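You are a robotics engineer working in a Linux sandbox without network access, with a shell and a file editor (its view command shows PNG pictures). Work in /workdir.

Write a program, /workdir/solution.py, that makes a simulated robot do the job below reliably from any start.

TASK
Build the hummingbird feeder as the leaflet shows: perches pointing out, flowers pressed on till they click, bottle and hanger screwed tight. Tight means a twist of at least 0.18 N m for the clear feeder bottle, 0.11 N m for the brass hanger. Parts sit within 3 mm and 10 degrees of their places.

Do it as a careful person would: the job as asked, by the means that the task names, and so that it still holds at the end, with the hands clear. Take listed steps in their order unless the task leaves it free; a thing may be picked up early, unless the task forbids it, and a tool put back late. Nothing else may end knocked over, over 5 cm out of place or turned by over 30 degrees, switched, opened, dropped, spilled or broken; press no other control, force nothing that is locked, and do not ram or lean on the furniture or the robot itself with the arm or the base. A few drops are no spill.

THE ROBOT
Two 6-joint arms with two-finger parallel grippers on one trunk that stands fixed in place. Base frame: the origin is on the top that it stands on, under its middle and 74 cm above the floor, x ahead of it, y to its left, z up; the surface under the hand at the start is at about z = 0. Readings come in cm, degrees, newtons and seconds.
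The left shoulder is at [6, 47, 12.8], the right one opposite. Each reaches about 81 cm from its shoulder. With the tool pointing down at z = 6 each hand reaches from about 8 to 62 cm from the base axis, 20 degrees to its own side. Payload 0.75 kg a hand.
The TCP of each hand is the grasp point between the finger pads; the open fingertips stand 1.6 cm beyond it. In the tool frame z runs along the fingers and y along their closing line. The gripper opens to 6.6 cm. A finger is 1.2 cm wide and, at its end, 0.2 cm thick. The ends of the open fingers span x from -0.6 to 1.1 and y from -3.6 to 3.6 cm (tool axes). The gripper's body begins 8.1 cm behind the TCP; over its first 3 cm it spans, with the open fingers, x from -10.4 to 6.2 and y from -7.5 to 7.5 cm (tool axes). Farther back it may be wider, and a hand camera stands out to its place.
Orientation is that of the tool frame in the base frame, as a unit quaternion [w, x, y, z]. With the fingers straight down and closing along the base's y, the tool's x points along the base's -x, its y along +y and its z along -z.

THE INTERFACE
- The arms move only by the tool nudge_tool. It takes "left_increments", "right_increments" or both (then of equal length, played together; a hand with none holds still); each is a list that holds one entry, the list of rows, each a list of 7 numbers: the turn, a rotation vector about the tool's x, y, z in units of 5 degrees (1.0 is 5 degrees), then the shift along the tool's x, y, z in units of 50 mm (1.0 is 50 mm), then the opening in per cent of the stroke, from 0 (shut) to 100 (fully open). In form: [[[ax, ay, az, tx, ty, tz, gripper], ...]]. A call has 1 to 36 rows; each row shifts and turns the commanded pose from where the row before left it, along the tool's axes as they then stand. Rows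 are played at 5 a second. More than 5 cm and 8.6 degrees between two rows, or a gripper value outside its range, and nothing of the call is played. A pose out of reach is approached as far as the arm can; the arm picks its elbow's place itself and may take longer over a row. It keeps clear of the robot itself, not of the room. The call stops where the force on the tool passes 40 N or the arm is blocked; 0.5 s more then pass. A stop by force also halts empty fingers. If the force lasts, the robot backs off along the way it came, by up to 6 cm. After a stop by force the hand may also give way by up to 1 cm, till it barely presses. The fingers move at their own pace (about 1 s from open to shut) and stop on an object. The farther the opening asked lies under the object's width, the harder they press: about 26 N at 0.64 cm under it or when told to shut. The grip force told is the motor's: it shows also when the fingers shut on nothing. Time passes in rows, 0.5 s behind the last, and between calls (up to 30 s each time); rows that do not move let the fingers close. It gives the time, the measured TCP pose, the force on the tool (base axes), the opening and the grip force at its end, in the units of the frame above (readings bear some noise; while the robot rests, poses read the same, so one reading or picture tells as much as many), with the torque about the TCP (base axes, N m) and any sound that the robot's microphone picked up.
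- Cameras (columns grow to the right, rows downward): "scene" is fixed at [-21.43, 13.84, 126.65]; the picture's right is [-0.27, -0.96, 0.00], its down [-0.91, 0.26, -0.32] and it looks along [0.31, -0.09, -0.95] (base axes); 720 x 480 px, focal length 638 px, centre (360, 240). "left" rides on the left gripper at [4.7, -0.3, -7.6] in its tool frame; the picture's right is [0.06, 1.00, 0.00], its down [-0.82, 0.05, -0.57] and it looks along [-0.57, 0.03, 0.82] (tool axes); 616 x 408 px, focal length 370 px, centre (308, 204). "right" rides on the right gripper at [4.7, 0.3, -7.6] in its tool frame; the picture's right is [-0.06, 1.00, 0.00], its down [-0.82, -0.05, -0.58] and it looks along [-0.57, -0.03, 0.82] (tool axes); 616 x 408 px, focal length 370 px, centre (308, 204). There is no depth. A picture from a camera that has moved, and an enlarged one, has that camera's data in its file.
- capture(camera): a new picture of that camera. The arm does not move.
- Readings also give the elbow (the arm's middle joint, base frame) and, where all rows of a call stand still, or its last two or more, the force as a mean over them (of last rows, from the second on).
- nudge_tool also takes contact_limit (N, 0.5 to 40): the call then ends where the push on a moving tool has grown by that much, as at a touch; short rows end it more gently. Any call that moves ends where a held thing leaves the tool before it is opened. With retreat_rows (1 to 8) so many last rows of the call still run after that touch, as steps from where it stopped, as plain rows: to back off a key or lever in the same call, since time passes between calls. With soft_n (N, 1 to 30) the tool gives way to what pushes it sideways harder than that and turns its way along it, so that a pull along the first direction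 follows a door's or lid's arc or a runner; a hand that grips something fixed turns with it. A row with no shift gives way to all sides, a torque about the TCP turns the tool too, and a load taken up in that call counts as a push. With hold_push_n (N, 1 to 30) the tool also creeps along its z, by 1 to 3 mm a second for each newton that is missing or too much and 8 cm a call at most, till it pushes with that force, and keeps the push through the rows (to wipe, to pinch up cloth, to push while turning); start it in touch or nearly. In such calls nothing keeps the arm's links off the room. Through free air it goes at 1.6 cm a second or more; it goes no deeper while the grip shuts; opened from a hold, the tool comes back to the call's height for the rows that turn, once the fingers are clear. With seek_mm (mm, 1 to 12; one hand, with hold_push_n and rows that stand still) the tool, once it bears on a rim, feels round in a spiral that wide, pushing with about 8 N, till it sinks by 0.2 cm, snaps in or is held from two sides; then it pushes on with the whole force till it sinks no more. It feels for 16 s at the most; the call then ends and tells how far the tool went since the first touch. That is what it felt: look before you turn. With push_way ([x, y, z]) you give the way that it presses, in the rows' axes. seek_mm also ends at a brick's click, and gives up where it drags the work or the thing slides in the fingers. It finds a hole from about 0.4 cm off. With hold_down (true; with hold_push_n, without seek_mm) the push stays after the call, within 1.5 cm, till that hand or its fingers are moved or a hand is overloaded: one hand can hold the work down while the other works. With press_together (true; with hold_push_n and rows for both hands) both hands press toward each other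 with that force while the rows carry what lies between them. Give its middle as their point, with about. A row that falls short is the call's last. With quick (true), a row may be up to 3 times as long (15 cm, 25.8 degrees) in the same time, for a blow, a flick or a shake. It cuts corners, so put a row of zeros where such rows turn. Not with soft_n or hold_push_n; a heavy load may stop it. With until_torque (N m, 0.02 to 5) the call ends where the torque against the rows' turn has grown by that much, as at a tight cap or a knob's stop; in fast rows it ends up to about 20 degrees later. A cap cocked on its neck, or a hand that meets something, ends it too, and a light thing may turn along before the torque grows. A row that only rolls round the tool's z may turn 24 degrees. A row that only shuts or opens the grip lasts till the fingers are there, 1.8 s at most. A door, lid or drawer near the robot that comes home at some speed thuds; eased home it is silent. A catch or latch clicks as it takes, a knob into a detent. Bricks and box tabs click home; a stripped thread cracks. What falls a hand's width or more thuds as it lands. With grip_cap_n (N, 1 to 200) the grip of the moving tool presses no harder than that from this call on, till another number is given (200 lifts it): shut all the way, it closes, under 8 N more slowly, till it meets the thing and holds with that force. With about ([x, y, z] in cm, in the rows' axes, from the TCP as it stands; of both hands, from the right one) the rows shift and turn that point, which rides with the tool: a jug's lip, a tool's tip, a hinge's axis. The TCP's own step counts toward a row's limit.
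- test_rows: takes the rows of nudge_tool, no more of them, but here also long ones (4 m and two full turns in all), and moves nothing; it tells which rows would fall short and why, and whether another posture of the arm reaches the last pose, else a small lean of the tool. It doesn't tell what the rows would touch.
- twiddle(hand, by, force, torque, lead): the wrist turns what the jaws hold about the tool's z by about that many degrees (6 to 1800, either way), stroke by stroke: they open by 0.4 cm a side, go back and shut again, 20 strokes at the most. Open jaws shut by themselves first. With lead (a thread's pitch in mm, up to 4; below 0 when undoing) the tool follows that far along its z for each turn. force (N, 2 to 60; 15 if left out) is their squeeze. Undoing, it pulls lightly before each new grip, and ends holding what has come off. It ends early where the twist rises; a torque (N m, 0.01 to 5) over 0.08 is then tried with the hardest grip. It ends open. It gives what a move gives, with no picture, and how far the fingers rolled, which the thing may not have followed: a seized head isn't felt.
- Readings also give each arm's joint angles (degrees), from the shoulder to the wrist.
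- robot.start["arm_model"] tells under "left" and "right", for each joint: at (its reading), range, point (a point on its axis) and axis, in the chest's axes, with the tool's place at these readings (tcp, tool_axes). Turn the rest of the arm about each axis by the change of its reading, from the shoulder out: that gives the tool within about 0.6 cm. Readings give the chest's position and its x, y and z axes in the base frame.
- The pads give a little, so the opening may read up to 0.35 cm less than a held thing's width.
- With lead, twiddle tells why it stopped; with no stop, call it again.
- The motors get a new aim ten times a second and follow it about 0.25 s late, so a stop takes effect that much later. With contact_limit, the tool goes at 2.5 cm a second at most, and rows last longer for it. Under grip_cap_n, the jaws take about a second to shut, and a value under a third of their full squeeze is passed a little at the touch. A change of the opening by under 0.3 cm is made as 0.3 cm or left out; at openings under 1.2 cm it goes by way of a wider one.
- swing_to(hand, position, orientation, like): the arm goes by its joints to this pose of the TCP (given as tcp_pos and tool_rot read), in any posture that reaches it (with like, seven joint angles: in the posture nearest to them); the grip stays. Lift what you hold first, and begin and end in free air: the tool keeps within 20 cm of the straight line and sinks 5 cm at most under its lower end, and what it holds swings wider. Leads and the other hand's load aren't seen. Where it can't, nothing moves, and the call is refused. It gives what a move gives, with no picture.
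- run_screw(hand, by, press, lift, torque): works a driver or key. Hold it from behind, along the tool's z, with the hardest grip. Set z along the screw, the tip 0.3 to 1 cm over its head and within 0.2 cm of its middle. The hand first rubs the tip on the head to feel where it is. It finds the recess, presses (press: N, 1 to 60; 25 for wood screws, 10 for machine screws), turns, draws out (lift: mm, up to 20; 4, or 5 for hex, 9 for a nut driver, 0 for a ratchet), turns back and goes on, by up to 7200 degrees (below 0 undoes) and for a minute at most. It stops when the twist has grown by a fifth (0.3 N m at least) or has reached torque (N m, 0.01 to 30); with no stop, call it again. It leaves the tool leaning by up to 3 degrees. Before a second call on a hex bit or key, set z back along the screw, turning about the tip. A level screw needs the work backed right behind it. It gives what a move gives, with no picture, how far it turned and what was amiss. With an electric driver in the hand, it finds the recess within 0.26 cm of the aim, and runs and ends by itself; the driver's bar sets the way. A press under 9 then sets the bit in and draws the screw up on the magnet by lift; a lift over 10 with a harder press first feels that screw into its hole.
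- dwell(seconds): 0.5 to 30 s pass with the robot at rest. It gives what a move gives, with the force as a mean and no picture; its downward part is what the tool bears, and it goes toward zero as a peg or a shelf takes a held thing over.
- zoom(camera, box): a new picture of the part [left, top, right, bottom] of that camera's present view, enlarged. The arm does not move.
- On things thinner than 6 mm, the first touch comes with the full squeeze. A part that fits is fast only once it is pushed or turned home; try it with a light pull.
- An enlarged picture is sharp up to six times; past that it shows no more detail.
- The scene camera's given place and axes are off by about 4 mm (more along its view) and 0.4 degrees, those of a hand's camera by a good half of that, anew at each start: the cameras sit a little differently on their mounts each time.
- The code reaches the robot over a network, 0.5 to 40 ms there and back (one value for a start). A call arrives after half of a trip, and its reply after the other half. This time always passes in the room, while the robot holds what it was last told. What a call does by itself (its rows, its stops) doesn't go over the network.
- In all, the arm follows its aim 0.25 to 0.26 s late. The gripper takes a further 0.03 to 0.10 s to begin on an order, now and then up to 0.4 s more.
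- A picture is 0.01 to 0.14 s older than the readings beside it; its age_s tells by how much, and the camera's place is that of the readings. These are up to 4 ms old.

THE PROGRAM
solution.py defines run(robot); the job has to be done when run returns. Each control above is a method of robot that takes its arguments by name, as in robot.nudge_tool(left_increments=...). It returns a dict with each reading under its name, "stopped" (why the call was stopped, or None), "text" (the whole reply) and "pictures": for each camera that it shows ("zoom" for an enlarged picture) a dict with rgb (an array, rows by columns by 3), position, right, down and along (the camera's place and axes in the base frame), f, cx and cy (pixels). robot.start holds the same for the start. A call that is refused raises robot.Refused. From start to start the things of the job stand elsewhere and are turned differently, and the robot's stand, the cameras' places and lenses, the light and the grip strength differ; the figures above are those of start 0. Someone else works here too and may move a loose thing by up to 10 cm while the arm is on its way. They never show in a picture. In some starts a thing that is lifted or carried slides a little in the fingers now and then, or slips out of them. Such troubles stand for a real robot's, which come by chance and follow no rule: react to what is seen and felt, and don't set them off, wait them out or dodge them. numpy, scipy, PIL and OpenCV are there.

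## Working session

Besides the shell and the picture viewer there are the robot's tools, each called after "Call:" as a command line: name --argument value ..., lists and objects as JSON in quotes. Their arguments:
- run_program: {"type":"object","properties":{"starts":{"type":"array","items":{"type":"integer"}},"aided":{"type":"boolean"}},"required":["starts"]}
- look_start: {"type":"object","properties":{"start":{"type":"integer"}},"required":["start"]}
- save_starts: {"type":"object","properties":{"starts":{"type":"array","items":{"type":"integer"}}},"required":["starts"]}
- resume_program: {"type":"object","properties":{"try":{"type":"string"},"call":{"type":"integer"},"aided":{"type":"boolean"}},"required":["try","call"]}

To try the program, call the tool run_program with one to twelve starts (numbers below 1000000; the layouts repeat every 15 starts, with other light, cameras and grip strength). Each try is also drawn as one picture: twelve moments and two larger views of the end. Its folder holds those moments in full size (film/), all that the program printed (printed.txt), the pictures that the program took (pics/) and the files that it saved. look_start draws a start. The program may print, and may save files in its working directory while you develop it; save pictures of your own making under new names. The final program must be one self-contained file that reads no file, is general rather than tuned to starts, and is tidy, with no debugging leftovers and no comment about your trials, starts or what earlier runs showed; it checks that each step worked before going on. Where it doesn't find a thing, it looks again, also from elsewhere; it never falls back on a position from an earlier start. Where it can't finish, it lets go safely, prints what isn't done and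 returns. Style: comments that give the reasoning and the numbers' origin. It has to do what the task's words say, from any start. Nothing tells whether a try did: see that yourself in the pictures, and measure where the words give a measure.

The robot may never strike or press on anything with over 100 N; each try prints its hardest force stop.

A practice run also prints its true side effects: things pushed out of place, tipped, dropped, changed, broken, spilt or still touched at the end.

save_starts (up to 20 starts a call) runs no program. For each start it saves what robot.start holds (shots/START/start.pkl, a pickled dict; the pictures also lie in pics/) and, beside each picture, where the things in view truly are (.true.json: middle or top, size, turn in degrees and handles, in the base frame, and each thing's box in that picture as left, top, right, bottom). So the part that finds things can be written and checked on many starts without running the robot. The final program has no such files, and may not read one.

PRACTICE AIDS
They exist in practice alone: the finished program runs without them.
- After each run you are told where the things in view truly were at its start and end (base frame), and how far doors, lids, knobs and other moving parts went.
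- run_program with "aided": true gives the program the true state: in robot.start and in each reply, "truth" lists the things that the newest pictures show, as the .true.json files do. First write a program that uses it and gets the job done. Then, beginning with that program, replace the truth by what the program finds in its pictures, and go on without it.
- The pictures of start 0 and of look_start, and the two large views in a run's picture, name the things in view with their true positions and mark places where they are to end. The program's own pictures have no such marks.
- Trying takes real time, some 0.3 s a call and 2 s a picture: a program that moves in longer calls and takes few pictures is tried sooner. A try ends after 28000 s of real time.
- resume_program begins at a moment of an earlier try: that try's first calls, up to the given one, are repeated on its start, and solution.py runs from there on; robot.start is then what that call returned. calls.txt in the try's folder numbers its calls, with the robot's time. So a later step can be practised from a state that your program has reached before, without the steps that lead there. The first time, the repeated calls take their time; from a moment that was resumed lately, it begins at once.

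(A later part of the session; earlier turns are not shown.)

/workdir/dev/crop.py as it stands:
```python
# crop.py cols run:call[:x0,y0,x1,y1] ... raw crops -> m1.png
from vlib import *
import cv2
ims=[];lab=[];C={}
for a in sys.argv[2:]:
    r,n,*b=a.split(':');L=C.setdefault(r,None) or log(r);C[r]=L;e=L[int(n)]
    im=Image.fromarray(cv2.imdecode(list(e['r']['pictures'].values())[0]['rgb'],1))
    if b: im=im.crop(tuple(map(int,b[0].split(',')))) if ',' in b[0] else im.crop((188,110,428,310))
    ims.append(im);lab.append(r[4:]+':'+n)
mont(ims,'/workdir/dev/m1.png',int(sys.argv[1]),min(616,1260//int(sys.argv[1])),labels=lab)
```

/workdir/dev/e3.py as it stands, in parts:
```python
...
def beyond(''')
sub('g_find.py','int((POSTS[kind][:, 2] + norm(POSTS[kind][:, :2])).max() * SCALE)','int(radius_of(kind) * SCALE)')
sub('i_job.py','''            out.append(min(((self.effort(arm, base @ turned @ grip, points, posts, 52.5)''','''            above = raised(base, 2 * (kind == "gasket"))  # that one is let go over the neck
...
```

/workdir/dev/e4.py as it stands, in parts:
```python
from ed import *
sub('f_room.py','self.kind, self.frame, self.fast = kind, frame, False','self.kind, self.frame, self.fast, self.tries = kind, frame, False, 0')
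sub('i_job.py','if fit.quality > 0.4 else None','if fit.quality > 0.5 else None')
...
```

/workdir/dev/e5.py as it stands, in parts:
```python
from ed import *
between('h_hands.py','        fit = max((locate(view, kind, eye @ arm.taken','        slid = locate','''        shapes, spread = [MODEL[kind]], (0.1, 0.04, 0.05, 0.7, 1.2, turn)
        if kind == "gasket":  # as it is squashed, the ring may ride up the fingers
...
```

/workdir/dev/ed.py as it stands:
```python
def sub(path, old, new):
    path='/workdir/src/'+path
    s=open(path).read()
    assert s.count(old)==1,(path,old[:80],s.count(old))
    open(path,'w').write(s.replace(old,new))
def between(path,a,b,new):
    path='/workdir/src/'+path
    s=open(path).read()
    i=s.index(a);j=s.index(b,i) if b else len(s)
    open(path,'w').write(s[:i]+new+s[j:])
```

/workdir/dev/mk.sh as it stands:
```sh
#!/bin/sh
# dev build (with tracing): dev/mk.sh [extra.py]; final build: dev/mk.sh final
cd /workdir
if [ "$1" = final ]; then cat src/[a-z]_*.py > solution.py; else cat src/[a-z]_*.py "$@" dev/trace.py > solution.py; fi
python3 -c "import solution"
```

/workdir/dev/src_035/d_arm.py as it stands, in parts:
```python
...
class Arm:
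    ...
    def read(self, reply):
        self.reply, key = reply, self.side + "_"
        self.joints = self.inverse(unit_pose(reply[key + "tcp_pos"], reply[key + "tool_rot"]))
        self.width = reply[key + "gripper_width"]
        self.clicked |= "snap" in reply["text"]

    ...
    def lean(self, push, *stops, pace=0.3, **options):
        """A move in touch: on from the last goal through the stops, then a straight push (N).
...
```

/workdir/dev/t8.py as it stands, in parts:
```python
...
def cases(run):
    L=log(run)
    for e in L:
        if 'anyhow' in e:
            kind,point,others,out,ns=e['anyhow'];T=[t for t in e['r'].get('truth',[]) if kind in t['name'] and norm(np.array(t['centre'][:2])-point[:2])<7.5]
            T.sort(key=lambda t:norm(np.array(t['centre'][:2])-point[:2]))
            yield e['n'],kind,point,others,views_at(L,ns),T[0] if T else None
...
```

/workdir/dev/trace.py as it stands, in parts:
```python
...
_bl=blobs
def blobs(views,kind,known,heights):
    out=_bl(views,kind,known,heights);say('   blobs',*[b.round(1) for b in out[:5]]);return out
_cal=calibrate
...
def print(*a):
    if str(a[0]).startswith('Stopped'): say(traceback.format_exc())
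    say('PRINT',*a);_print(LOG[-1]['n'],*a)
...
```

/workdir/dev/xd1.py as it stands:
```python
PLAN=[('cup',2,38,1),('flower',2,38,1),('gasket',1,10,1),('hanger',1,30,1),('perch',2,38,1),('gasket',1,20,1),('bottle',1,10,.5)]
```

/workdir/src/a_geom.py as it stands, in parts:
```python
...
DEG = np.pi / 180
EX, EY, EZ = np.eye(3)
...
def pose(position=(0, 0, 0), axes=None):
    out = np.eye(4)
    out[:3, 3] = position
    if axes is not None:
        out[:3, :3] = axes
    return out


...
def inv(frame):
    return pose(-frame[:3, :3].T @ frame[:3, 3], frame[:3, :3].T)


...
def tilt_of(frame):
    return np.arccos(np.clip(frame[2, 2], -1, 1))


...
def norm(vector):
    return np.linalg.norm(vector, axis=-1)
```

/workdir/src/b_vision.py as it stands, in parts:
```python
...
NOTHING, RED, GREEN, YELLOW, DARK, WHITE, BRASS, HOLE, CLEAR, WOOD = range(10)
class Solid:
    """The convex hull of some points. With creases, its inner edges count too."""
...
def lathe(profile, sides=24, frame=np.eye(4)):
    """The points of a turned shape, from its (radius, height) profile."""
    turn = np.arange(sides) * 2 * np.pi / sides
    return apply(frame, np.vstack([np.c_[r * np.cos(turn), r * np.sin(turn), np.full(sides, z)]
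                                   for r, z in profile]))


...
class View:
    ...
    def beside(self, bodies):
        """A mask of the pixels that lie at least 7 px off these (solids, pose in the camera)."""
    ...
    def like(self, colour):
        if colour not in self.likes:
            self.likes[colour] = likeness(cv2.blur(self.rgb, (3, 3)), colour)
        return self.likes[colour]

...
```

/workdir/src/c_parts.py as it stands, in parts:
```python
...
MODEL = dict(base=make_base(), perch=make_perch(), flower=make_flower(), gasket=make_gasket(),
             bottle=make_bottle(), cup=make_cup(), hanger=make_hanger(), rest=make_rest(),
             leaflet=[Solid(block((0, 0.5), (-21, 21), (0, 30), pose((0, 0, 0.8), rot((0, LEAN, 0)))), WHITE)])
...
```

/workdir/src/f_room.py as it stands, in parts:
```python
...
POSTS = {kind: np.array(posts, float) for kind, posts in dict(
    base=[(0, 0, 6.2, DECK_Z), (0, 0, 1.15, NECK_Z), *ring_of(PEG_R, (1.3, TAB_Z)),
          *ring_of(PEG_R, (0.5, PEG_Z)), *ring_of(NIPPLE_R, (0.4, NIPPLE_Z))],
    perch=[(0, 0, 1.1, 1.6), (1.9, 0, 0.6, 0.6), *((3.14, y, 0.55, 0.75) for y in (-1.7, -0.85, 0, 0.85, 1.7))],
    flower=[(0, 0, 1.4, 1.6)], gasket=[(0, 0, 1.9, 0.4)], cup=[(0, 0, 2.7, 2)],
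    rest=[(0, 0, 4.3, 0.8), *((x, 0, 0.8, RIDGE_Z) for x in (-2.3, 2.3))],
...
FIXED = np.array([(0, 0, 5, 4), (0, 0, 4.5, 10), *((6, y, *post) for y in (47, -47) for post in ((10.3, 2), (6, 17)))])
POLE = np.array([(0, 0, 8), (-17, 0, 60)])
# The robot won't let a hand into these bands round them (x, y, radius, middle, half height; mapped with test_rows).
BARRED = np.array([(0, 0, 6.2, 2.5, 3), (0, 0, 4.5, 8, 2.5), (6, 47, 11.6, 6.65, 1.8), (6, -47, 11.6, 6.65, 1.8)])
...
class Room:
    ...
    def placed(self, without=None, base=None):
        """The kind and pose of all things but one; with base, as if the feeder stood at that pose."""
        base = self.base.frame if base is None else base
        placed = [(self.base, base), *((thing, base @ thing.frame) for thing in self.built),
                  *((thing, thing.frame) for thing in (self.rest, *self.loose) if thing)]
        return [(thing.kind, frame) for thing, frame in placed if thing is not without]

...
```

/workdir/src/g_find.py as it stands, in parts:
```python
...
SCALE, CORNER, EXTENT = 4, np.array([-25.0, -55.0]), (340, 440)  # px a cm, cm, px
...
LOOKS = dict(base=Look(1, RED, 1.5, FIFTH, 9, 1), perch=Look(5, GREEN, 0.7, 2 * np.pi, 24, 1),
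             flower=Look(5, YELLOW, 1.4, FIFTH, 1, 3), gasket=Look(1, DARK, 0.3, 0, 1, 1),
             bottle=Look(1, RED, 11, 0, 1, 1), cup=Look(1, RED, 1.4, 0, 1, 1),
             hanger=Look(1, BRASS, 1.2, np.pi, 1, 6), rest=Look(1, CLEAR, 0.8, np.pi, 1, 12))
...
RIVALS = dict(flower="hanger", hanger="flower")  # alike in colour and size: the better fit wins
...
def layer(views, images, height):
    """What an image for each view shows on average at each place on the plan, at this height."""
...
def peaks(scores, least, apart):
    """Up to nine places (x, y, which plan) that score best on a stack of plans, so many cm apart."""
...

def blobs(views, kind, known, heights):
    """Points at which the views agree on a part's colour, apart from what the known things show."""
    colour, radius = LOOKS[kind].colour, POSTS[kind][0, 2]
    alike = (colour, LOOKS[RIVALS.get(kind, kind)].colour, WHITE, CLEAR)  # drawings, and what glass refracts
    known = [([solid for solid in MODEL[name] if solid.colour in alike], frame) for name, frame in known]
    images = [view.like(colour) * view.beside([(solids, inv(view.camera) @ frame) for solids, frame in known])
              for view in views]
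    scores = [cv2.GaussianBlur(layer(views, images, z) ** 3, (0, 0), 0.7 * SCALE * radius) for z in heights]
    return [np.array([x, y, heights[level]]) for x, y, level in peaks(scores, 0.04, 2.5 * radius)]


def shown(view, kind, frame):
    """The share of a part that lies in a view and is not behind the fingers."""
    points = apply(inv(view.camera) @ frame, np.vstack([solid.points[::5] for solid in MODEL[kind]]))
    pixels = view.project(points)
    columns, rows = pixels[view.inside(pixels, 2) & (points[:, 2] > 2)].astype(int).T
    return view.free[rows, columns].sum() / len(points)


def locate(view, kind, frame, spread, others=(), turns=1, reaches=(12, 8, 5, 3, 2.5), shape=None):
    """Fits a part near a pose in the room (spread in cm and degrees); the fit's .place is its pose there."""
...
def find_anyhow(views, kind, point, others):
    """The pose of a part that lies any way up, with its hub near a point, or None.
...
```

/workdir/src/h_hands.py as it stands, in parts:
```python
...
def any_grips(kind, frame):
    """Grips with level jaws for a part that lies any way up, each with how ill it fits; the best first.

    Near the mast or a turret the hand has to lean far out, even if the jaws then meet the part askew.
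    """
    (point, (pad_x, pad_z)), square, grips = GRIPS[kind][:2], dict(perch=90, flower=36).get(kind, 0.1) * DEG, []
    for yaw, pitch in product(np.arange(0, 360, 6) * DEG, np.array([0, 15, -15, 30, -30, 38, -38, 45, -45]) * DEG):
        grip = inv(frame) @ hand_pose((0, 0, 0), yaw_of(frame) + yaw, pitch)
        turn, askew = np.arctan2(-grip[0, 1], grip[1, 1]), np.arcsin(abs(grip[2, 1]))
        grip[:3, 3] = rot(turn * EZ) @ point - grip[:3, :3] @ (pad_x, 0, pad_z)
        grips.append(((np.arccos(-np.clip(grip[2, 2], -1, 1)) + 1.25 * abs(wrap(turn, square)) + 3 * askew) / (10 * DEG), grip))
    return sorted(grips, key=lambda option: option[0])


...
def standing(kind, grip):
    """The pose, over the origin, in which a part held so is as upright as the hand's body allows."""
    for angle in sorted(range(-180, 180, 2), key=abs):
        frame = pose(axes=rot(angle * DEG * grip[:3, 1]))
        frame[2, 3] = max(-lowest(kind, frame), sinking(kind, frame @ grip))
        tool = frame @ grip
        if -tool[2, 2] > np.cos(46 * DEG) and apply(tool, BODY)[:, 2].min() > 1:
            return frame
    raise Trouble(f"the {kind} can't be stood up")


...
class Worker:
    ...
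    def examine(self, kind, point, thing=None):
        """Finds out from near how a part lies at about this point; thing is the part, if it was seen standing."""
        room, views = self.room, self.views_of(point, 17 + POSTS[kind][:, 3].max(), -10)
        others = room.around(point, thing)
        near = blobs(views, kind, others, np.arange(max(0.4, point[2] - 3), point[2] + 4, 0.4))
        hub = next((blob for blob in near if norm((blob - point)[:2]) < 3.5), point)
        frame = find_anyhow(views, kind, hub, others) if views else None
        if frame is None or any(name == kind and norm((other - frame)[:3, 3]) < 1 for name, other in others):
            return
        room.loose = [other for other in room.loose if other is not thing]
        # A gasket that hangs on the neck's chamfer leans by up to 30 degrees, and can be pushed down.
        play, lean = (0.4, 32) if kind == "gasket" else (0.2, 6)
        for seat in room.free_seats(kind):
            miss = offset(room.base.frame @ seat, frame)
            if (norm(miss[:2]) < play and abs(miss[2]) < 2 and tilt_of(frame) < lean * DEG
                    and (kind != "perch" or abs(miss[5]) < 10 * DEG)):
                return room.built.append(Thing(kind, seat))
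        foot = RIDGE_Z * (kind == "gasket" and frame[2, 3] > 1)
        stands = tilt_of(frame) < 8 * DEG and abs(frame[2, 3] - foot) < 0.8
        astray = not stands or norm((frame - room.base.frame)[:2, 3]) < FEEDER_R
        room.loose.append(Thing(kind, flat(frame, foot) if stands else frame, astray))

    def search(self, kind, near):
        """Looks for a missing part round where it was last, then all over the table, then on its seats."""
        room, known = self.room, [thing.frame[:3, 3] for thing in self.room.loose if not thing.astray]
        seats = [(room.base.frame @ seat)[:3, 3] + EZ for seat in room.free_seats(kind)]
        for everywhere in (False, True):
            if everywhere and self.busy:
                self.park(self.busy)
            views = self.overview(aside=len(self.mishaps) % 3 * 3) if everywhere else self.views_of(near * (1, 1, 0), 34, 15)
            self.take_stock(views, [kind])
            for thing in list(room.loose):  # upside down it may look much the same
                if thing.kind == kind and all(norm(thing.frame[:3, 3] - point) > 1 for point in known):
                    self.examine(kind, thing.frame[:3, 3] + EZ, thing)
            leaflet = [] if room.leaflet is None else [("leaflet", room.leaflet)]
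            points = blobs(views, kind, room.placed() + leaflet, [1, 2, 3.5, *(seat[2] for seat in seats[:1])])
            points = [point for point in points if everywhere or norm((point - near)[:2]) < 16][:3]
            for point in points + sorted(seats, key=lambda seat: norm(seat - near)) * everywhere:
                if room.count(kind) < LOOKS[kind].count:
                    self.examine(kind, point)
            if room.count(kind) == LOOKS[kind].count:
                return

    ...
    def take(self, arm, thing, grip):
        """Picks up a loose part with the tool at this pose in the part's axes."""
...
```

Call:
run_program --starts '[28,3]' --aided true

```text
start 28: the program ran to its end; ended at 1025 s after 399 calls; force stops 0; side effects: none; picture: runs/040_start28/film.png
truly, at the start (base frame, cm): feeder base middle [14.4, 5.9, 2.0], turned -89.0 degrees; green perch middle [27.1, 17.0, 0.8], turned -89.0 degrees; green perch middle [26.8, 34.3, 0.8], turned -72.0 degrees; red ant guard cup middle [13.9, -26.6, 1.0], turned -78.0 degrees; clear feeder bottle middle [18.3, -7.9, 7.1], turned -91.0 degrees; brass hanger middle [-1.9, -24.4, 2.1], turned -129.0 degrees; leaflet middle [45.4, 3.5, 13.3], turned -100.0 degrees
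truly, at the end (base frame, cm): feeder base middle [16.3, 7.0, 2.0], turned -90.0 degrees; green perch middle [16.9, 20.7, 0.8], turned -99.0 degrees; green perch middle [17.4, 29.2, 0.8], turned -107.0 degrees; green perch middle [18.1, 35.8, 0.8], turned -83.0 degrees; green perch middle [27.1, 17.0, 0.8], turned -89.0 degrees; green perch middle [27.1, 37.5, 0.8], turned 45.0 degrees; red ant guard cup middle [10.4, -29.7, 1.0], turned 135.0 degrees; clear feeder bottle middle [18.3, -7.9, 7.1], turned -91.0 degrees; brass hanger middle [31.7, 19.7, 2.1], turned -1.0 degrees

start 3: the program ran to its end; ended at 1343 s after 536 calls; force stops 0; side effects: none; picture: runs/040_start3/film.png
truly, at the start (base frame, cm): feeder base middle [17.4, 5.7, 2.0], turned -114.0 degrees; green perch middle [21.0, 21.4, 0.8], turned -98.0 degrees; green perch middle [18.1, 29.5, 0.8], turned -88.0 degrees; green perch middle [25.4, 36.8, 0.8], turned -59.0 degrees; green perch middle [31.8, 21.6, 0.8], turned -95.0 degrees; green perch middle [30.2, 28.7, 0.8], turned -86.0 degrees; black gasket middle [3.3, -18.2, 2.0], turned -69.0 degrees; red ant guard cup middle [14.7, -30.7, 1.0], turned -95.0 degrees; yellow flower middle [3.2, 9.0, 0.8], turned -104.0 degrees; yellow flower middle [3.7, 19.7, 0.8], turned -94.0 degrees; yellow flower middle [-0.6, 24.9, 0.8], turned -67.0 degrees; yellow flower middle [11.4, 19.9, 0.8], turned -82.0 degrees; yellow flower middle [10.5, 28.7, 0.8], turned -116.0 degrees; clear feeder bottle middle [20.3, -20.0, 7.1], turned -68.0 degrees; brass hanger middle [6.8, -30.2, 2.1], turned -98.0 degrees; leaflet middle [51.5, -7.1, 13.3], turned -88.0 degrees
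truly, at the end (base frame, cm): feeder base middle [17.6, 5.8, 2.0], turned -117.0 degrees; green perch middle [21.0, 21.4, 0.8], turned -98.0 degrees; green perch middle [18.1, 29.5, 0.8], turned -88.0 degrees; green perch middle [25.4, 36.8, 0.8], turned -59.0 degrees; green perch middle [31.8, 21.6, 0.8], turned -95.0 degrees; green perch middle [43.5, 32.0, 0.6], turned 179.0 degrees; black gasket middle [32.0, 14.1, 0.2], turned -38.0 degrees; red ant guard cup middle [18.4, -30.3, 1.0], turned -93.0 degrees; yellow flower middle [3.2, 9.0, 0.8], turned -104.0 degrees; yellow flower middle [3.7, 19.7, 0.8], turned -94.0 degrees; yellow flower middle [-0.6, 24.9, 0.8], turned -67.0 degrees; yellow flower middle [13.8, 20.2, 0.8], turned 55.0 degrees; yellow flower middle [10.5, 28.7, 0.8], turned -116.0 degrees; clear feeder bottle middle [8.9, -9.2, 7.1], turned -163.0 degrees; brass hanger middle [7.5, 16.2, 2.1], turned -39.0 degrees
['46 cup', '99 flower 71/0.7', '169 gasket 31/3.1', '223 hanger 91/3.4', '263 perch 163/1.8 163/1.9 163/1.9', '416 gasket 30/3.1', '460 bottle 92/2.8']
```

```bash
cd /workdir; f(){ awk -v a=$2 -v b=$3 '$1>=a && $1<=b' runs/$1/trace.txt | grep -vE "travel|approach|fit |   lean [0-9]|find |RECOVER|dropped|grip [1-9]|blobs|load vs" | cut -c1-140 | uniq; }; f 040_start28 50 400 | tail -42; echo; tail -12 runs/040_start28/trace.txt | cut -c1-200; echo; f 040_start3 46 99;  f 040_start3 263 416
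```

```text
215     truth []
223    anyhow gasket 3 [ 3.   -2.75  3.5 ] -> None 4s
223     truth []
254    anyhow gasket 1 [ 10.  -46.5   1. ] -> None 3s
254     truth []
257    anyhow gasket 1 [10.5  46.75  1.  ] -> None 2s
257     truth []
261    anyhow gasket 2 [13.25 42.75  3.5 ] -> None 5s
261     truth []
269    anyhow gasket 3 [16.89  7.03  3.32] -> None 8s
269     truth [('gasket', [14.3, 7.9, 3.2], 27)]
269 DROP hanger 1 30 1
269  TAKE hanger right [ -1.98 -24.42] pitch -30 lean -30
277     grip 0 w 2.28 33.4
286 SEARCH hanger [17.84  7.2   7.57]
296    anyhow hanger 3 [30.25 10.75  1.2 ] -> [29.95 11.54  1.18] tilt 90 15s
296     truth [('hanger', [30.1, 9.7, 1.2], 90)]
296 SHIFT hanger
296  TAKE hanger left [29.95 11.54] pitch -90 lean 0
302     grip 0 w 2.28 33.2
311 DROP perch 2 38 1
311  TAKE perch left [26.53 35.27] pitch -38 lean -38
317     grip 0 w 1.5 33.1
325 SEARCH perch [28.12 36.95  2.63]
337    anyhow perch 3 [28.25 36.25  1.2 ] -> [27.98 35.54  0.8 ] tilt 88 17s
337     truth [(' perch', [28.1, 36.5, 2.2], 90)]
337  TAKE perch left [27.98 35.54] pitch -133 lean -45
344     grip 0 w 2.14 33.1
352 SEARCH perch [27.64 36.47  1.55]
364    anyhow perch 3 [27.5 37.5  1.2] -> [27.52 37.5   1.76] tilt 163 21s
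364     truth [(' perch', [27.2, 38.7, 0.6], 162)]
364 SHIFT perch
364  TAKE perch left [27.52 37.5 ] pitch 118 lean -45
371     grip 0 w 1.5 32.9
381 PRINT Trouble: the perch does not stand yet.
386 SEARCH perch [25.39 35.43  7.7 ]
398    anyhow perch 3 [26.5 36.5  0.8] -> [26.26 36.37  0.04] tilt 2 19s
398     truth [(' perch', [27.1, 37.5, 0.8], 0)]
398 DROP gasket 1 20 1
398 PRINT Stopped: ValueError('high <= 0')
399 PRINT Not built in: 5 x perch, 5 x flower, 1 x gasket, 1 x bottle, 1 x cup, 1 x hanger.
399 END cpu 224

398    blobs [27.5 15.8  0.4] [26.8 19.2  2.4] [26. 22.  4.] [26.5 36.5  0.8] [28.5 38.5  0.4]
398    anyhow perch 3 [26.5 36.5  0.8] -> [26.26 36.37  0.04] tilt 2 19s
398       fit perch q0.93 [-0.4 -0.1 -0.2 -0.1  0.7  0. ]
398       fit perch q0.92 [-0.3 -0.  -0.1 -0.   0.6 -0.4]
398       fit perch q0.95 [ 0.   0.   0.1  0.1 -0.2  0.1]
398     truth [(' perch', [27.1, 37.5, 0.8], 0)]
398    blobs [ 1.8 50.8  1. ] [ 3.5 53.8  1.8] [11.8 46.8  2. ] [-0.8 49.5  1. ] [ 2.  48.   3.5]
398 DROP gasket 1 20 1
398 PRINT Stopped: ValueError('high <= 0')
399    travel left p[29.6 47.1 29.7] e[-4.2  1.1 -2.7] F[-4.4  0.3 -5.7] w6.60 yaw 0
399 PRINT Not built in: 5 x perch, 5 x flower, 1 x gasket, 1 x bottle, 1 x cup, 1 x hanger.
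399 END cpu 224

51     grip 0 w 5.17 26.0
60 SEARCH cup [ 21.34 -31.89   4.45]
71    anyhow cup 2 [ 17.  -32.    1.2] -> [ 16.76 -31.92  -0.26] tilt 1 3s
71     truth [('rd cup', [16.7, -31.7, 1.0], 0)]
71  TAKE cup right [ 16.76 -31.92] pitch -38 lean -38
78     grip 0 w 5.3 25.2
87 SEARCH cup [ 21.36 -32.48   3.67]
98    anyhow cup 2 [ 18.75 -30.5    1.2 ] -> [ 18.46 -30.46  -0.31] tilt 1 5s
98     truth [('rd cup', [18.4, -30.3, 1.0], 0)]
98 DROP flower 2 38 1
98  TAKE flower left [11.58 19.77] pitch -38 lean -38
269     grip 0 w 1.52 25.5
278 SEARCH perch [32.88 32.95  5.32]
290    anyhow perch 3 [31.  34.5  1.2] -> [31.07 34.53  1.79] tilt 164 19s
290     truth [(' perch', [25.4, 36.8, 0.8], 0), (' perch', [31.6, 33.9, 0.6], 162)]
290  TAKE perch left [31.07 34.53] pitch 149 lean -15
296     grip 0 w 1.5 25.9
304 SEARCH perch [33.95 32.24  1.94]
316    anyhow perch 3 [34.   31.25  1.2 ] -> [34.06 31.3   1.79] tilt 163 16s
316     truth [(' perch', [34.2, 30.4, 0.6], 162)]
316 SHIFT perch
316  TAKE perch left [34.06 31.3 ] pitch -125 lean 38
323     grip 0 w 1.51 25.8
332 PRINT Trouble: the perch does not stand yet.
337 SEARCH perch [31.25 31.87  8.54]
349    anyhow perch 3 [39.  32.   0.8] -> [38.82 31.9   1.89] tilt 163 16s
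349     truth [(' perch', [37.6, 32.0, 0.6], 162)]
349 SHIFT perch
349  TAKE perch left [38.82 31.9 ] pitch -125 lean 38
356     grip 0 w 1.51 26.1
365 PRINT Trouble: the perch does not stand yet.
370 SEARCH perch [34.98 32.15  8.26]
382    anyhow perch 3 [42.5 32.   1.2] -> [42.59 32.04  1.92] tilt 163 25s
382     truth [(' perch', [41.4, 32.2, 0.6], 162)]
382 SHIFT perch
382  TAKE perch left [42.59 32.04] pitch -125 lean 38
389     grip 0 w 1.5 26.2
398 PRINT Trouble: the perch does not stand yet.
403 SEARCH perch [37.25 31.73  8.1 ]
415    anyhow perch 3 [44.75 31.75  1.2 ] -> [44.75 31.86  1.92] tilt 163 17s
415     truth [(' perch', [43.5, 32.0, 0.6], 162)]
415 DROP gasket 1 20 1
415  TAKE gasket right [ 12.1  -10.09] pitch 0 lean 0
```

```bash
cd /workdir; awk '$1>=180 && $1<=216' runs/040_start28/trace.txt | grep -E "SEARCH|blobs|anyhow|truth|TAKE|PRINT" | cut -c1-170; python3 dev/crop.py 3 $(awk '$1>=195 && $1<=208' runs/040_start28/trace.txt | grep travel | head -6 | awk '{print "040_start28:"$1+1}') 2>&1 | tail -2
```

```text
184  TAKE gasket right [ 8.12 -8.35] pitch 30 lean 30
196 PRINT Trouble: dropped.
201 SEARCH gasket [15.11  6.45  7.19]
210    blobs [-1.  0.  1.] [-8.2 -2.2  1. ] [-15.5  -4.5   1. ] [-5.5  1.8  1. ] [-3.8 -4.   1. ]
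215    blobs [ -9.5 -55.    0.5] [  4.2 -55.    0.5] [  7.5 -51.5   0.5] [ -8.2 -50.2   0.5] [  3.2 -49.    0.5]
215    anyhow gasket 2 [3.25 2.25 3.5 ] -> None 5s
215     truth []
                                    ~~~~~~~~~~~~~~~~~~~~~~~~~~~~~~~~~^^^
IndexError: list index out of range
```

```bash
cd /workdir/dev; python3 - <<'E'
from ed import *
between('g_find.py','def blobs(','def shown(','''def blobs(views, kind, known, heights, near, within):
    """Points so near to one at which the views agree on a part's colour, known things apart."""
    colour, radius = LOOKS[kind].colour, POSTS[kind][0, 2]
    alike = (colour, LOOKS[RIVALS.get(kind, kind)].colour, WHITE, CLEAR)  # drawings, and what glass refracts
    known = [(ROBOT, np.eye(4)), *(([solid for solid in MODEL[name] if solid.colour in alike], frame) for name, frame in known)]
    images = [view.like(colour) * view.beside([(solids, inv(view.camera) @ frame) for solids, frame in known])
              for view in views]
    area = norm(CORNER + np.mgrid[:EXTENT[0], :EXTENT[1]].T / SCALE - near[:2]) < within
    scores = [area * cv2.GaussianBlur(layer(views, images, z) ** 3, (0, 0), 0.7 * SCALE * radius) for z in heights]
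    return [np.array([x, y, heights[level]]) for x, y, level in peaks(scores, 0.04, 2.5 * radius)]


''')
sub('f_room.py','''# The robot won't let a hand''','''ROBOT = [*(Solid(lathe([(radius, 0), (radius, top)], 12, pose((x, y, 0))), DARK) for x, y, radius, top in FIXED),
         Solid(np.vstack([lathe([(2.3, 0)], 12, pose(POLE[0] + share * (POLE[1] - POLE[0]))) for share in (0, 0.3)]), DARK)]
# The robot won't let a hand''')
sub('h_hands.py','''        near = blobs(views, kind, others, np.arange(max(0.4, point[2] - 3), point[2] + 4, 0.4))
        hub = next((blob for blob in near if norm((blob - point)[:2]) < 3.5), point)
''','''        hub, *_ = *blobs(views, kind, others, np.arange(max(0.4, point[2] - 3), point[2] + 4, 0.4), point, 3.5), point
''')
sub('h_hands.py','''            points = blobs(views, kind, room.placed() + leaflet, [1, 2, 3.5, *(seat[2] for seat in seats[:1])])
            points = [point for point in points if everywhere or norm((point - near)[:2]) < 16][:3]
''','''            points = blobs(views, kind, room.placed() + leaflet, [1, 2, 3.5, *(seat[2] for seat in seats[:1])],
                           *((20 * EX, 42) if everywhere else (near, 16)))[:3]
''')
sub('h_hands.py','np.array([0, 15, -15, 30, -30, 38, -38, 45, -45]) * DEG','np.r_[0, 15, -15, np.arange(30, 55, 8), -np.arange(30, 55, 8)] * DEG')
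sub('h_hands.py','np.cos(46 * DEG)','np.cos(56 * DEG)')
s=open('trace.py').read().replace("def blobs(views,kind,known,heights):\n    out=_bl(views,kind,known,heights)","def blobs(*a):\n    out=_bl(*a)");open('trace.py','w').write(s)
E
cat > t11.py <<'E'
from t8 import *
for run,ns in (('040_start28',(269,)),('036_start13',(211,364,370,461)),('037_start13',(270,))):
  for n,kind,point,others,V,T in cases(run):
    if n in ns:
        hub,*_=*blobs(V,kind,others,np.arange(max(.4,point[2]-3),point[2]+4,.4),point,3.5),point
        F=find_anyhow(V,kind,hub,others);print(n,kind,hub,T and (T['centre'],T['tilt']),None if F is None else (F[:3,3],tilt_of(F)/DEG,[round(locate(v,kind,F,(.05,.05,.05,1,1,1),others,reaches=(3,2.5)).quality,2) for v in V]))
E
python3 t11.py 2>&1 | sed 's/np.float64//g'
```

```text
269 gasket [14.   8.   2.4] ([14.3, 7.9, 3.2], 27) (array([14.46,  7.68,  3.05]), (27.716308619846412), [(0.84), (0.72), (0.63)])
211 cup [ 14.75 -25.25   0.4 ] ([14.7, -25.0, 2.7], 90) (array([ 13.94, -24.51,   2.31]), (90.52051077305485), [(0.65), (0.55), (0.73)])
364 bottle [ 22.5  -13.75   2.  ] ([18.6, -8.8, 2.8], 90) (array([ 22.71, -14.25,   2.4 ]), (91.3887081286918), [(0.68), (0.84), (0.74)])
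370 bottle [15.75 -5.5   3.2 ] ([18.6, -8.8, 2.8], 90) None
461 flower [18.   4.5  2.4] ([18.2, 4.7, 3.3], 73) (array([17.52,  4.86,  2.88]), (72.42135517880524), [(0.8), (0.91), (0.8)])
270 hanger [19.75  7.25  3.9 ] ([19.9, 6.7, 3.1], 112) (array([19.02,  8.17,  3.89]), (112.38833382088154), [(0.53), (0.61), (0.6)])
```

```bash
cd /workdir
dev/mk.sh; cp -r src dev/src_041
```

```text
(no output)
```

Call:
run_program --starts '[112,113,114,115,116,117,118,119]'

```text
start 112: the program ran to its end; ended at 1728 s after 1304 calls; force stops 0; side effects: none; picture: runs/041_start112/film.png
truly, at the start (base frame, cm): feeder base middle [14.1, -0.4, 2.0], turned -87.0 degrees; green perch middle [15.9, 19.8, 0.8], turned -106.0 degrees; green perch middle [19.9, 29.9, 0.8], turned -54.0 degrees; green perch middle [26.7, 38.8, 0.8], turned -71.0 degrees; green perch middle [23.3, 21.2, 0.8], turned -68.0 degrees; green perch middle [32.7, 22.7, 0.8], turned -128.0 degrees; black gasket middle [2.0, -16.6, 2.0], turned -103.0 degrees; red ant guard cup middle [16.6, -28.0, 1.0], turned -95.0 degrees; yellow flower middle [5.7, 12.5, 0.8], turned -56.0 degrees; yellow flower middle [12.2, 13.8, 0.8], turned -65.0 degrees; yellow flower middle [-0.6, 29.7, 0.8], turned -78.0 degrees; yellow flower middle [-1.7, 17.2, 0.8], turned -120.0 degrees; yellow flower middle [5.2, 18.2, 0.8], turned -114.0 degrees; clear feeder bottle middle [14.4, -18.7, 7.1], turned -76.0 degrees; brass hanger middle [-2.6, -24.1, 2.1], turned -96.0 degrees; leaflet middle [40.0, -6.6, 13.3], turned -91.0 degrees
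truly, at the end (base frame, cm): feeder base middle [14.6, -7.6, 2.0], turned 127.0 degrees; green perch middle [5.5, -8.3, 1.6], turned -173.0 degrees; green perch middle [21.3, -12.8, 1.6], turned -35.0 degrees; green perch middle [21.0, -2.7, 1.6], turned 37.0 degrees; green perch middle [11.7, -16.2, 1.6], turned -107.0 degrees; green perch middle [11.3, 0.2, 1.6], turned 109.0 degrees; red ant guard cup middle [14.1, -7.9, 14.8], turned 152.0 degrees; yellow flower middle [17.8, -5.1, 3.0], turned 128.0 degrees; yellow flower middle [9.5, -8.1, 3.0], turned -160.0 degrees; yellow flower middle [12.6, -3.6, 3.0], turned -160.0 degrees; yellow flower middle [12.8, -12.4, 3.0], turned -161.0 degrees; clear feeder bottle middle [14.2, -7.9, 9.7], turned 135.0 degrees; brass hanger middle [14.2, -7.9, 17.9], turned 34.0 degrees
47 Trouble: the base is no longer where it was.
187 Trouble: the flower has slid in the fingers.
801 Trouble: the hanger can't be turned.
1303 Stopped: Trouble('the hanger could not be built in')
1304 Not built in: 1 x hanger.

start 113: the program ran to its end; ended at 973 s after 653 calls; force stops 0; side effects: none; picture: runs/041_start113/film.png
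truly, at the start (base frame, cm): feeder base middle [15.5, -2.8, 2.0], turned 88.0 degrees; green perch middle [3.7, -12.3, 0.8], turned 93.0 degrees; green perch middle [11.2, -28.6, 0.8], turned 95.0 degrees; green perch middle [17.5, -38.0, 0.8], turned 105.0 degrees; green perch middle [6.9, -19.7, 0.8], turned 120.0 degrees; green perch middle [4.4, -32.5, 0.8], turned 98.0 degrees; black gasket middle [25.7, 15.6, 2.0], turned 100.0 degrees; red ant guard cup middle [20.9, 31.7, 1.0], turned 105.0 degrees; yellow flower middle [27.8, -15.4, 0.8], turned 81.0 degrees; yellow flower middle [31.4, -25.7, 0.8], turned 87.0 degrees; yellow flower middle [32.2, -20.2, 0.8], turned 95.0 degrees; yellow flower middle [17.7, -15.7, 0.8], turned 106.0 degrees; yellow flower middle [19.4, -24.4, 0.8], turned 105.0 degrees; clear feeder bottle middle [14.8, 18.3, 7.1], turned 86.0 degrees; brass hanger middle [27.4, 29.6, 2.1], turned 97.0 degrees; gasket rest middle [25.7, 15.6, 0.9], turned 100.0 degrees
truly, at the end (base frame, cm): feeder base middle [16.0, 2.4, 2.0], turned -163.0 degrees; green perch middle [23.0, -3.3, 1.6], turned -37.0 degrees; green perch middle [13.6, 10.2, 1.6], turned 107.0 degrees; green perch middle [7.5, 2.1, 1.6], turned 179.0 degrees; green perch middle [23.2, 6.9, 1.6], turned 35.0 degrees; green perch middle [13.2, -6.2, 1.6], turned -109.0 degrees; red ant guard cup middle [16.1, 1.9, 14.8], turned 91.0 degrees; yellow flower middle [11.5, 2.0, 3.0], turned 125.0 degrees; yellow flower middle [19.8, -0.9, 3.0], turned 53.0 degrees; yellow flower middle [14.6, -2.4, 3.0], turned -19.0 degrees; yellow flower middle [19.9, 4.5, 3.0], turned 125.0 degrees; yellow flower middle [14.8, 6.3, 3.0], turned -164.0 degrees; clear feeder bottle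 middle [16.1, 1.9, 9.7], turned 33.0 degrees; brass hanger middle [16.1, 1.9, 17.9], turned 74.0 degrees; gasket rest middle [25.7, 15.7, 0.9], turned 100.0 degrees
158 Trouble: the base is no longer where it was.
653 The feeder is built.

start 114: the program ran to its end; ended at 1188 s after 771 calls; force stops 0; side effects: none; picture: runs/041_start114/film.png
truly, at the start (base frame, cm): feeder base middle [16.7, 4.3, 2.0], turned -99.0 degrees; green perch middle [20.7, 30.7, 0.8], turned -84.0 degrees; green perch middle [27.9, 19.8, 0.8], turned -78.0 degrees; green perch middle [28.2, 32.5, 0.8], turned -98.0 degrees; red ant guard cup middle [26.9, -19.6, 1.0], turned -86.0 degrees; clear feeder bottle middle [21.3, -11.4, 7.1], turned -96.0 degrees; brass hanger middle [-2.4, -18.6, 2.1], turned -103.0 degrees; leaflet middle [43.2, 14.6, 13.3], turned -94.0 degrees
truly, at the end (base frame, cm): feeder base middle [15.9, 1.1, 2.0], turned -53.0 degrees; green perch middle [25.0, 1.6, 1.6], turned 1.0 degrees; green perch middle [18.8, 9.7, 1.6], turned 73.0 degrees; green perch middle [9.4, -3.8, 1.6], turned -143.0 degrees; green perch middle [19.2, -6.7, 1.6], turned -71.0 degrees; black gasket middle [16.4, 1.5, 2.4], turned 66.0 degrees; red ant guard cup middle [16.4, 1.4, 14.8], turned -14.0 degrees; yellow flower middle [17.9, -2.9, 3.0], turned -53.0 degrees; yellow flower middle [12.7, -1.4, 3.0], turned -124.0 degrees; yellow flower middle [20.9, 1.5, 3.0], turned 164.0 degrees; yellow flower middle [17.7, 5.8, 3.0], turned 91.0 degrees; clear feeder bottle middle [16.3, 1.4, 9.7], turned -33.0 degrees; leaflet middle [43.2, 14.6, 13.3], turned -94.0 degrees
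48 Trouble: the perch is no longer where it was.
771 The feeder is built.

start 115: the program ran to its end; ended at 983 s after 651 calls; force stops 0; side effects: none; picture: runs/041_start115/film.png
truly, at the start (base frame, cm): feeder base middle [16.1, 7.1, 2.0], turned -98.0 degrees; green perch middle [18.3, 21.9, 0.8], turned -94.0 degrees; green perch middle [20.8, 28.5, 0.8], turned -74.0 degrees; green perch middle [22.5, 39.8, 0.8], turned -66.0 degrees; green perch middle [27.1, 20.7, 0.8], turned -79.0 degrees; green perch middle [38.5, 25.0, 0.8], turned -67.0 degrees; black gasket middle [9.1, -9.8, 2.0], turned -104.0 degrees; red ant guard cup middle [9.8, -21.6, 1.0], turned -87.0 degrees; yellow flower middle [-0.3, 9.9, 0.8], turned -69.0 degrees; yellow flower middle [3.6, 26.3, 0.8], turned -120.0 degrees; yellow flower middle [9.9, 34.5, 0.8], turned -115.0 degrees; yellow flower middle [4.0, 20.9, 0.8], turned -93.0 degrees; yellow flower middle [8.9, 24.6, 0.8], turned -83.0 degrees; clear feeder bottle middle [17.8, -19.4, 7.1], turned -103.0 degrees; brass hanger middle [-1.1, -23.5, 2.1], turned -99.0 degrees; leaflet middle [45.1, -7.8, 13.3], turned -103.0 degrees
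truly, at the end (base frame, cm): feeder base middle [22.9, -2.5, 2.0], turned 56.0 degrees; green perch middle [19.5, 5.9, 1.6], turned 110.0 degrees; green perch middle [13.9, -2.6, 1.6], turned -178.0 degrees; green perch middle [29.7, -7.0, 1.6], turned -34.0 degrees; green perch middle [20.2, -10.6, 1.6], turned -106.0 degrees; green perch middle [29.3, 3.1, 1.6], turned 38.0 degrees; red ant guard cup middle [22.5, -2.2, 14.8], turned 95.0 degrees; yellow flower middle [21.0, 2.1, 3.0], turned -16.0 degrees; yellow flower middle [26.3, -4.8, 3.0], turned -15.0 degrees; yellow flower middle [21.2, -6.6, 3.0], turned -161.0 degrees; yellow flower middle [26.1, 0.6, 3.0], turned 56.0 degrees; yellow flower middle [17.9, -2.4, 3.0], turned -159.0 degrees; clear feeder bottle middle [22.5, -2.2, 9.7], turned 99.0 degrees; brass hanger middle [22.5, -2.2, 17.9], turned -15.0 degrees
130 Trouble: the perch is not seen on its seat.
175 Trouble: the base is no longer where it was.
651 The feeder is built.

start 116: the program ran to its end; ended at 1016 s after 675 calls; force stops 0; side effects: none; picture: runs/041_start116/film.png
truly, at the start (base frame, cm): feeder base middle [18.6, 0.6, 2.0], turned -75.0 degrees; green perch middle [15.9, 17.5, 0.8], turned -88.0 degrees; green perch middle [20.4, 23.9, 0.8], turned -87.0 degrees; green perch middle [17.4, 32.2, 0.8], turned -106.0 degrees; green perch middle [24.9, 15.2, 0.8], turned -103.0 degrees; green perch middle [29.8, 31.4, 0.8], turned -114.0 degrees; black gasket middle [6.6, -19.6, 2.0], turned -102.0 degrees; red ant guard cup middle [17.5, -17.7, 1.0], turned -122.0 degrees; yellow flower middle [-0.9, 12.4, 0.8], turned -70.0 degrees; yellow flower middle [2.2, 18.9, 0.8], turned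 -97.0 degrees; yellow flower middle [3.8, 31.9, 0.8], turned -119.0 degrees; yellow flower middle [8.4, 16.9, 0.8], turned -72.0 degrees; yellow flower middle [6.9, 23.3, 0.8], turned -111.0 degrees; clear feeder bottle middle [26.6, -14.8, 7.1], turned -114.0 degrees; brass hanger middle [-2.5, -29.4, 2.1], turned -107.0 degrees; leaflet middle [46.7, -2.4, 13.3], turned -75.0 degrees
truly, at the end (base frame, cm): feeder base middle [18.7, -3.3, 2.0], turned -96.0 degrees; green perch middle [26.7, 0.9, 1.6], turned 30.0 degrees; green perch middle [17.4, 5.1, 1.6], turned 102.0 degrees; green perch middle [15.7, -11.3, 1.6], turned -114.0 degrees; green perch middle [25.6, -9.1, 1.6], turned -42.0 degrees; green perch middle [10.6, -2.5, 1.6], turned 174.0 degrees; black gasket middle [19.1, -3.3, 2.4], turned -103.0 degrees; red ant guard cup middle [19.2, -3.4, 14.8], turned 147.0 degrees; yellow flower middle [22.6, -6.4, 3.0], turned 119.0 degrees; yellow flower middle [18.2, 1.1, 3.0], turned 121.0 degrees; yellow flower middle [17.3, -7.6, 3.0], turned 46.0 degrees; yellow flower middle [23.2, -1.1, 3.0], turned 48.0 degrees; yellow flower middle [14.6, -2.9, 3.0], turned -168.0 degrees; clear feeder bottle middle [19.2, -3.4, 9.7], turned -122.0 degrees; brass hanger middle [19.2, -3.4, 17.9], turned -169.0 degrees
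411 Trouble: the base is no longer where it was.
443 Trouble: the base is no longer where it was.
675 The feeder is built.

start 117: the program ran to its end; ended at 1242 s after 788 calls; force stops 0; side effects: none; picture: runs/041_start117/film.png
truly, at the start (base frame, cm): feeder base middle [17.4, -0.3, 2.0], turned -87.0 degrees; green perch middle [18.2, 17.2, 0.8], turned -94.0 degrees; green perch middle [10.0, 28.6, 0.8], turned -113.0 degrees; green perch middle [29.0, 34.1, 0.8], turned -85.0 degrees; green perch middle [34.5, 14.7, 0.8], turned -90.0 degrees; green perch middle [41.0, 14.4, 0.8], turned -99.0 degrees; black gasket middle [1.2, -12.4, 2.0], turned -85.0 degrees; red ant guard cup middle [16.0, -33.5, 1.0], turned -101.0 degrees; yellow flower middle [-0.1, 16.1, 0.8], turned -67.0 degrees; yellow flower middle [3.1, 8.7, 0.8], turned -127.0 degrees; yellow flower middle [-1.3, 22.9, 0.8], turned -72.0 degrees; yellow flower middle [8.5, 12.0, 0.8], turned -110.0 degrees; yellow flower middle [11.4, 22.5, 0.8], turned -102.0 degrees; clear feeder bottle middle [21.1, -13.9, 7.1], turned -99.0 degrees; brass hanger middle [14.1, -22.9, 2.1], turned -58.0 degrees; leaflet middle [46.3, -13.8, 13.3], turned -95.0 degrees
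truly, at the end (base frame, cm): feeder base middle [29.5, -46.5, 2.0], turned -171.0 degrees; green perch middle [35.7, -53.2, 1.6], turned -45.0 degrees; green perch middle [25.6, -54.7, 1.6], turned -119.0 degrees; green perch middle [37.3, -43.1, 1.6], turned 25.0 degrees; green perch middle [28.1, -38.5, 1.6], turned 99.0 degrees; green perch middle [21.0, -45.7, 1.6], turned 171.0 degrees; red ant guard cup middle [29.5, -47.0, 14.8], turned 44.0 degrees; yellow flower middle [28.8, -42.5, 3.0], turned -170.0 degrees; yellow flower middle [27.5, -51.1, 3.0], turned -172.0 degrees; yellow flower middle [33.6, -44.9, 3.0], turned 46.0 degrees; yellow flower middle [25.0, -46.3, 3.0], turned -170.0 degrees; yellow flower middle [32.8, -50.3, 3.0], turned -26.0 degrees; clear feeder bottle middle [29.5, -47.0, 9.7], turned 177.0 degrees; brass hanger middle [29.5, -47.0, 17.9], turned -172.0 degrees; leaflet middle [46.3, -13.8, 13.3], turned -95.0 degrees
307 Trouble: the gasket has slid in the fingers.
758 Trouble: the base is no longer where it was.
768 Trouble: the base is not to be found.
777 Trouble: the base is not to be found.
787 Trouble: the base is not to be found.
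787 Stopped: Trouble("the hand can't get clear")
788 Not built in: 1 x hanger.

start 118: the program ran to its end; ended at 1387 s after 864 calls; force stops 0; side effects: none; picture: runs/041_start118/film.png
truly, at the start (base frame, cm): feeder base middle [14.4, 5.9, 2.0], turned -89.0 degrees; green perch middle [16.9, 20.7, 0.8], turned -99.0 degrees; green perch middle [17.4, 29.2, 0.8], turned -107.0 degrees; green perch middle [18.1, 35.8, 0.8], turned -83.0 degrees; green perch middle [27.1, 17.0, 0.8], turned -89.0 degrees; green perch middle [26.8, 34.3, 0.8], turned -72.0 degrees; black gasket middle [8.1, -8.1, 2.0], turned -81.0 degrees; red ant guard cup middle [13.9, -26.6, 1.0], turned -78.0 degrees; yellow flower middle [2.3, 10.1, 0.8], turned -122.0 degrees; yellow flower middle [-0.2, 25.5, 0.8], turned -104.0 degrees; yellow flower middle [3.4, 33.6, 0.8], turned -108.0 degrees; yellow flower middle [7.3, 20.6, 0.8], turned -104.0 degrees; yellow flower middle [7.6, 26.5, 0.8], turned -82.0 degrees; clear feeder bottle middle [18.3, -7.9, 7.1], turned -91.0 degrees; brass hanger middle [-1.9, -24.4, 2.1], turned -129.0 degrees; leaflet middle [45.4, 3.5, 13.3], turned -100.0 degrees
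truly, at the end (base frame, cm): feeder base middle [20.9, 0.2, 2.0], turned 136.0 degrees; green perch middle [19.4, -8.7, 1.6], turned -98.0 degrees; green perch middle [12.0, -1.7, 1.6], turned -170.0 degrees; green perch middle [16.4, 7.5, 1.6], turned 118.0 degrees; green perch middle [26.5, 6.1, 1.6], turned 46.0 degrees; green perch middle [28.3, -3.8, 1.6], turned -26.0 degrees; red ant guard cup middle [20.5, -0.1, 14.8], turned 64.0 degrees; yellow flower middle [23.7, 3.2, 3.0], turned -81.0 degrees; yellow flower middle [19.9, -4.7, 3.0], turned -80.0 degrees; yellow flower middle [16.0, -1.0, 3.0], turned 136.0 degrees; yellow flower middle [24.7, -2.1, 3.0], turned -7.0 degrees; yellow flower middle [18.3, 3.9, 3.0], turned 137.0 degrees; clear feeder bottle middle [20.5, -0.1, 9.7], turned 42.0 degrees; brass hanger middle [20.5, -0.1, 17.9], turned 59.0 degrees
516 Trouble: the hanger is no longer where it was.
864 The feeder is built.

start 119: the program ran to its end; ended at 1050 s after 692 calls; force stops 0; side effects: none; picture: runs/041_start119/film.png
truly, at the start (base frame, cm): feeder base middle [15.0, 1.5, 2.0], turned -99.0 degrees; green perch middle [16.4, 19.7, 0.8], turned -106.0 degrees; green perch middle [19.1, 28.3, 0.8], turned -78.0 degrees; green perch middle [19.7, 41.5, 0.8], turned -101.0 degrees; green perch middle [24.3, 17.8, 0.8], turned -77.0 degrees; green perch middle [30.7, 30.9, 0.8], turned -72.0 degrees; black gasket middle [5.4, -18.5, 2.0], turned -84.0 degrees; red ant guard cup middle [22.4, -29.4, 1.0], turned -75.0 degrees; yellow flower middle [-0.4, 14.3, 0.8], turned -64.0 degrees; yellow flower middle [-0.3, 26.4, 0.8], turned -106.0 degrees; yellow flower middle [2.9, 31.9, 0.8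], turned -72.0 degrees; yellow flower middle [10.0, 13.9, 0.8], turned -86.0 degrees; yellow flower middle [10.6, 29.4, 0.8], turned -124.0 degrees; clear feeder bottle middle [16.6, -18.8, 7.1], turned -66.0 degrees; brass hanger middle [1.6, -29.4, 2.1], turned -110.0 degrees; leaflet middle [47.2, 0.5, 13.3], turned -100.0 degrees
truly, at the end (base frame, cm): feeder base middle [19.0, -3.6, 2.0], turned -138.0 degrees; green perch middle [23.7, 3.5, 1.6], turned 60.0 degrees; green perch middle [27.9, -5.8, 1.6], turned -12.0 degrees; green perch middle [20.3, -12.6, 1.6], turned -84.0 degrees; green perch middle [13.6, 2.4, 1.6], turned 132.0 degrees; green perch middle [11.5, -7.6, 1.6], turned -156.0 degrees; red ant guard cup middle [19.4, -4.1, 14.8], turned -57.0 degrees; yellow flower middle [15.2, -5.9, 3.0], turned -137.0 degrees; yellow flower middle [16.3, -0.6, 3.0], turned 151.0 degrees; yellow flower middle [19.9, -8.6, 3.0], turned -66.0 degrees; yellow flower middle [23.9, -5.0, 3.0], turned 7.0 degrees; yellow flower middle [21.7, 0.0, 3.0], turned 6.0 degrees; clear feeder bottle middle [19.4, -4.0, 9.7], turned -88.0 degrees; brass hanger middle [19.4, -4.0, 17.9], turned 149.0 degrees
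63 Trouble: the fingers missed the perch.
692 The feeder is built.
```

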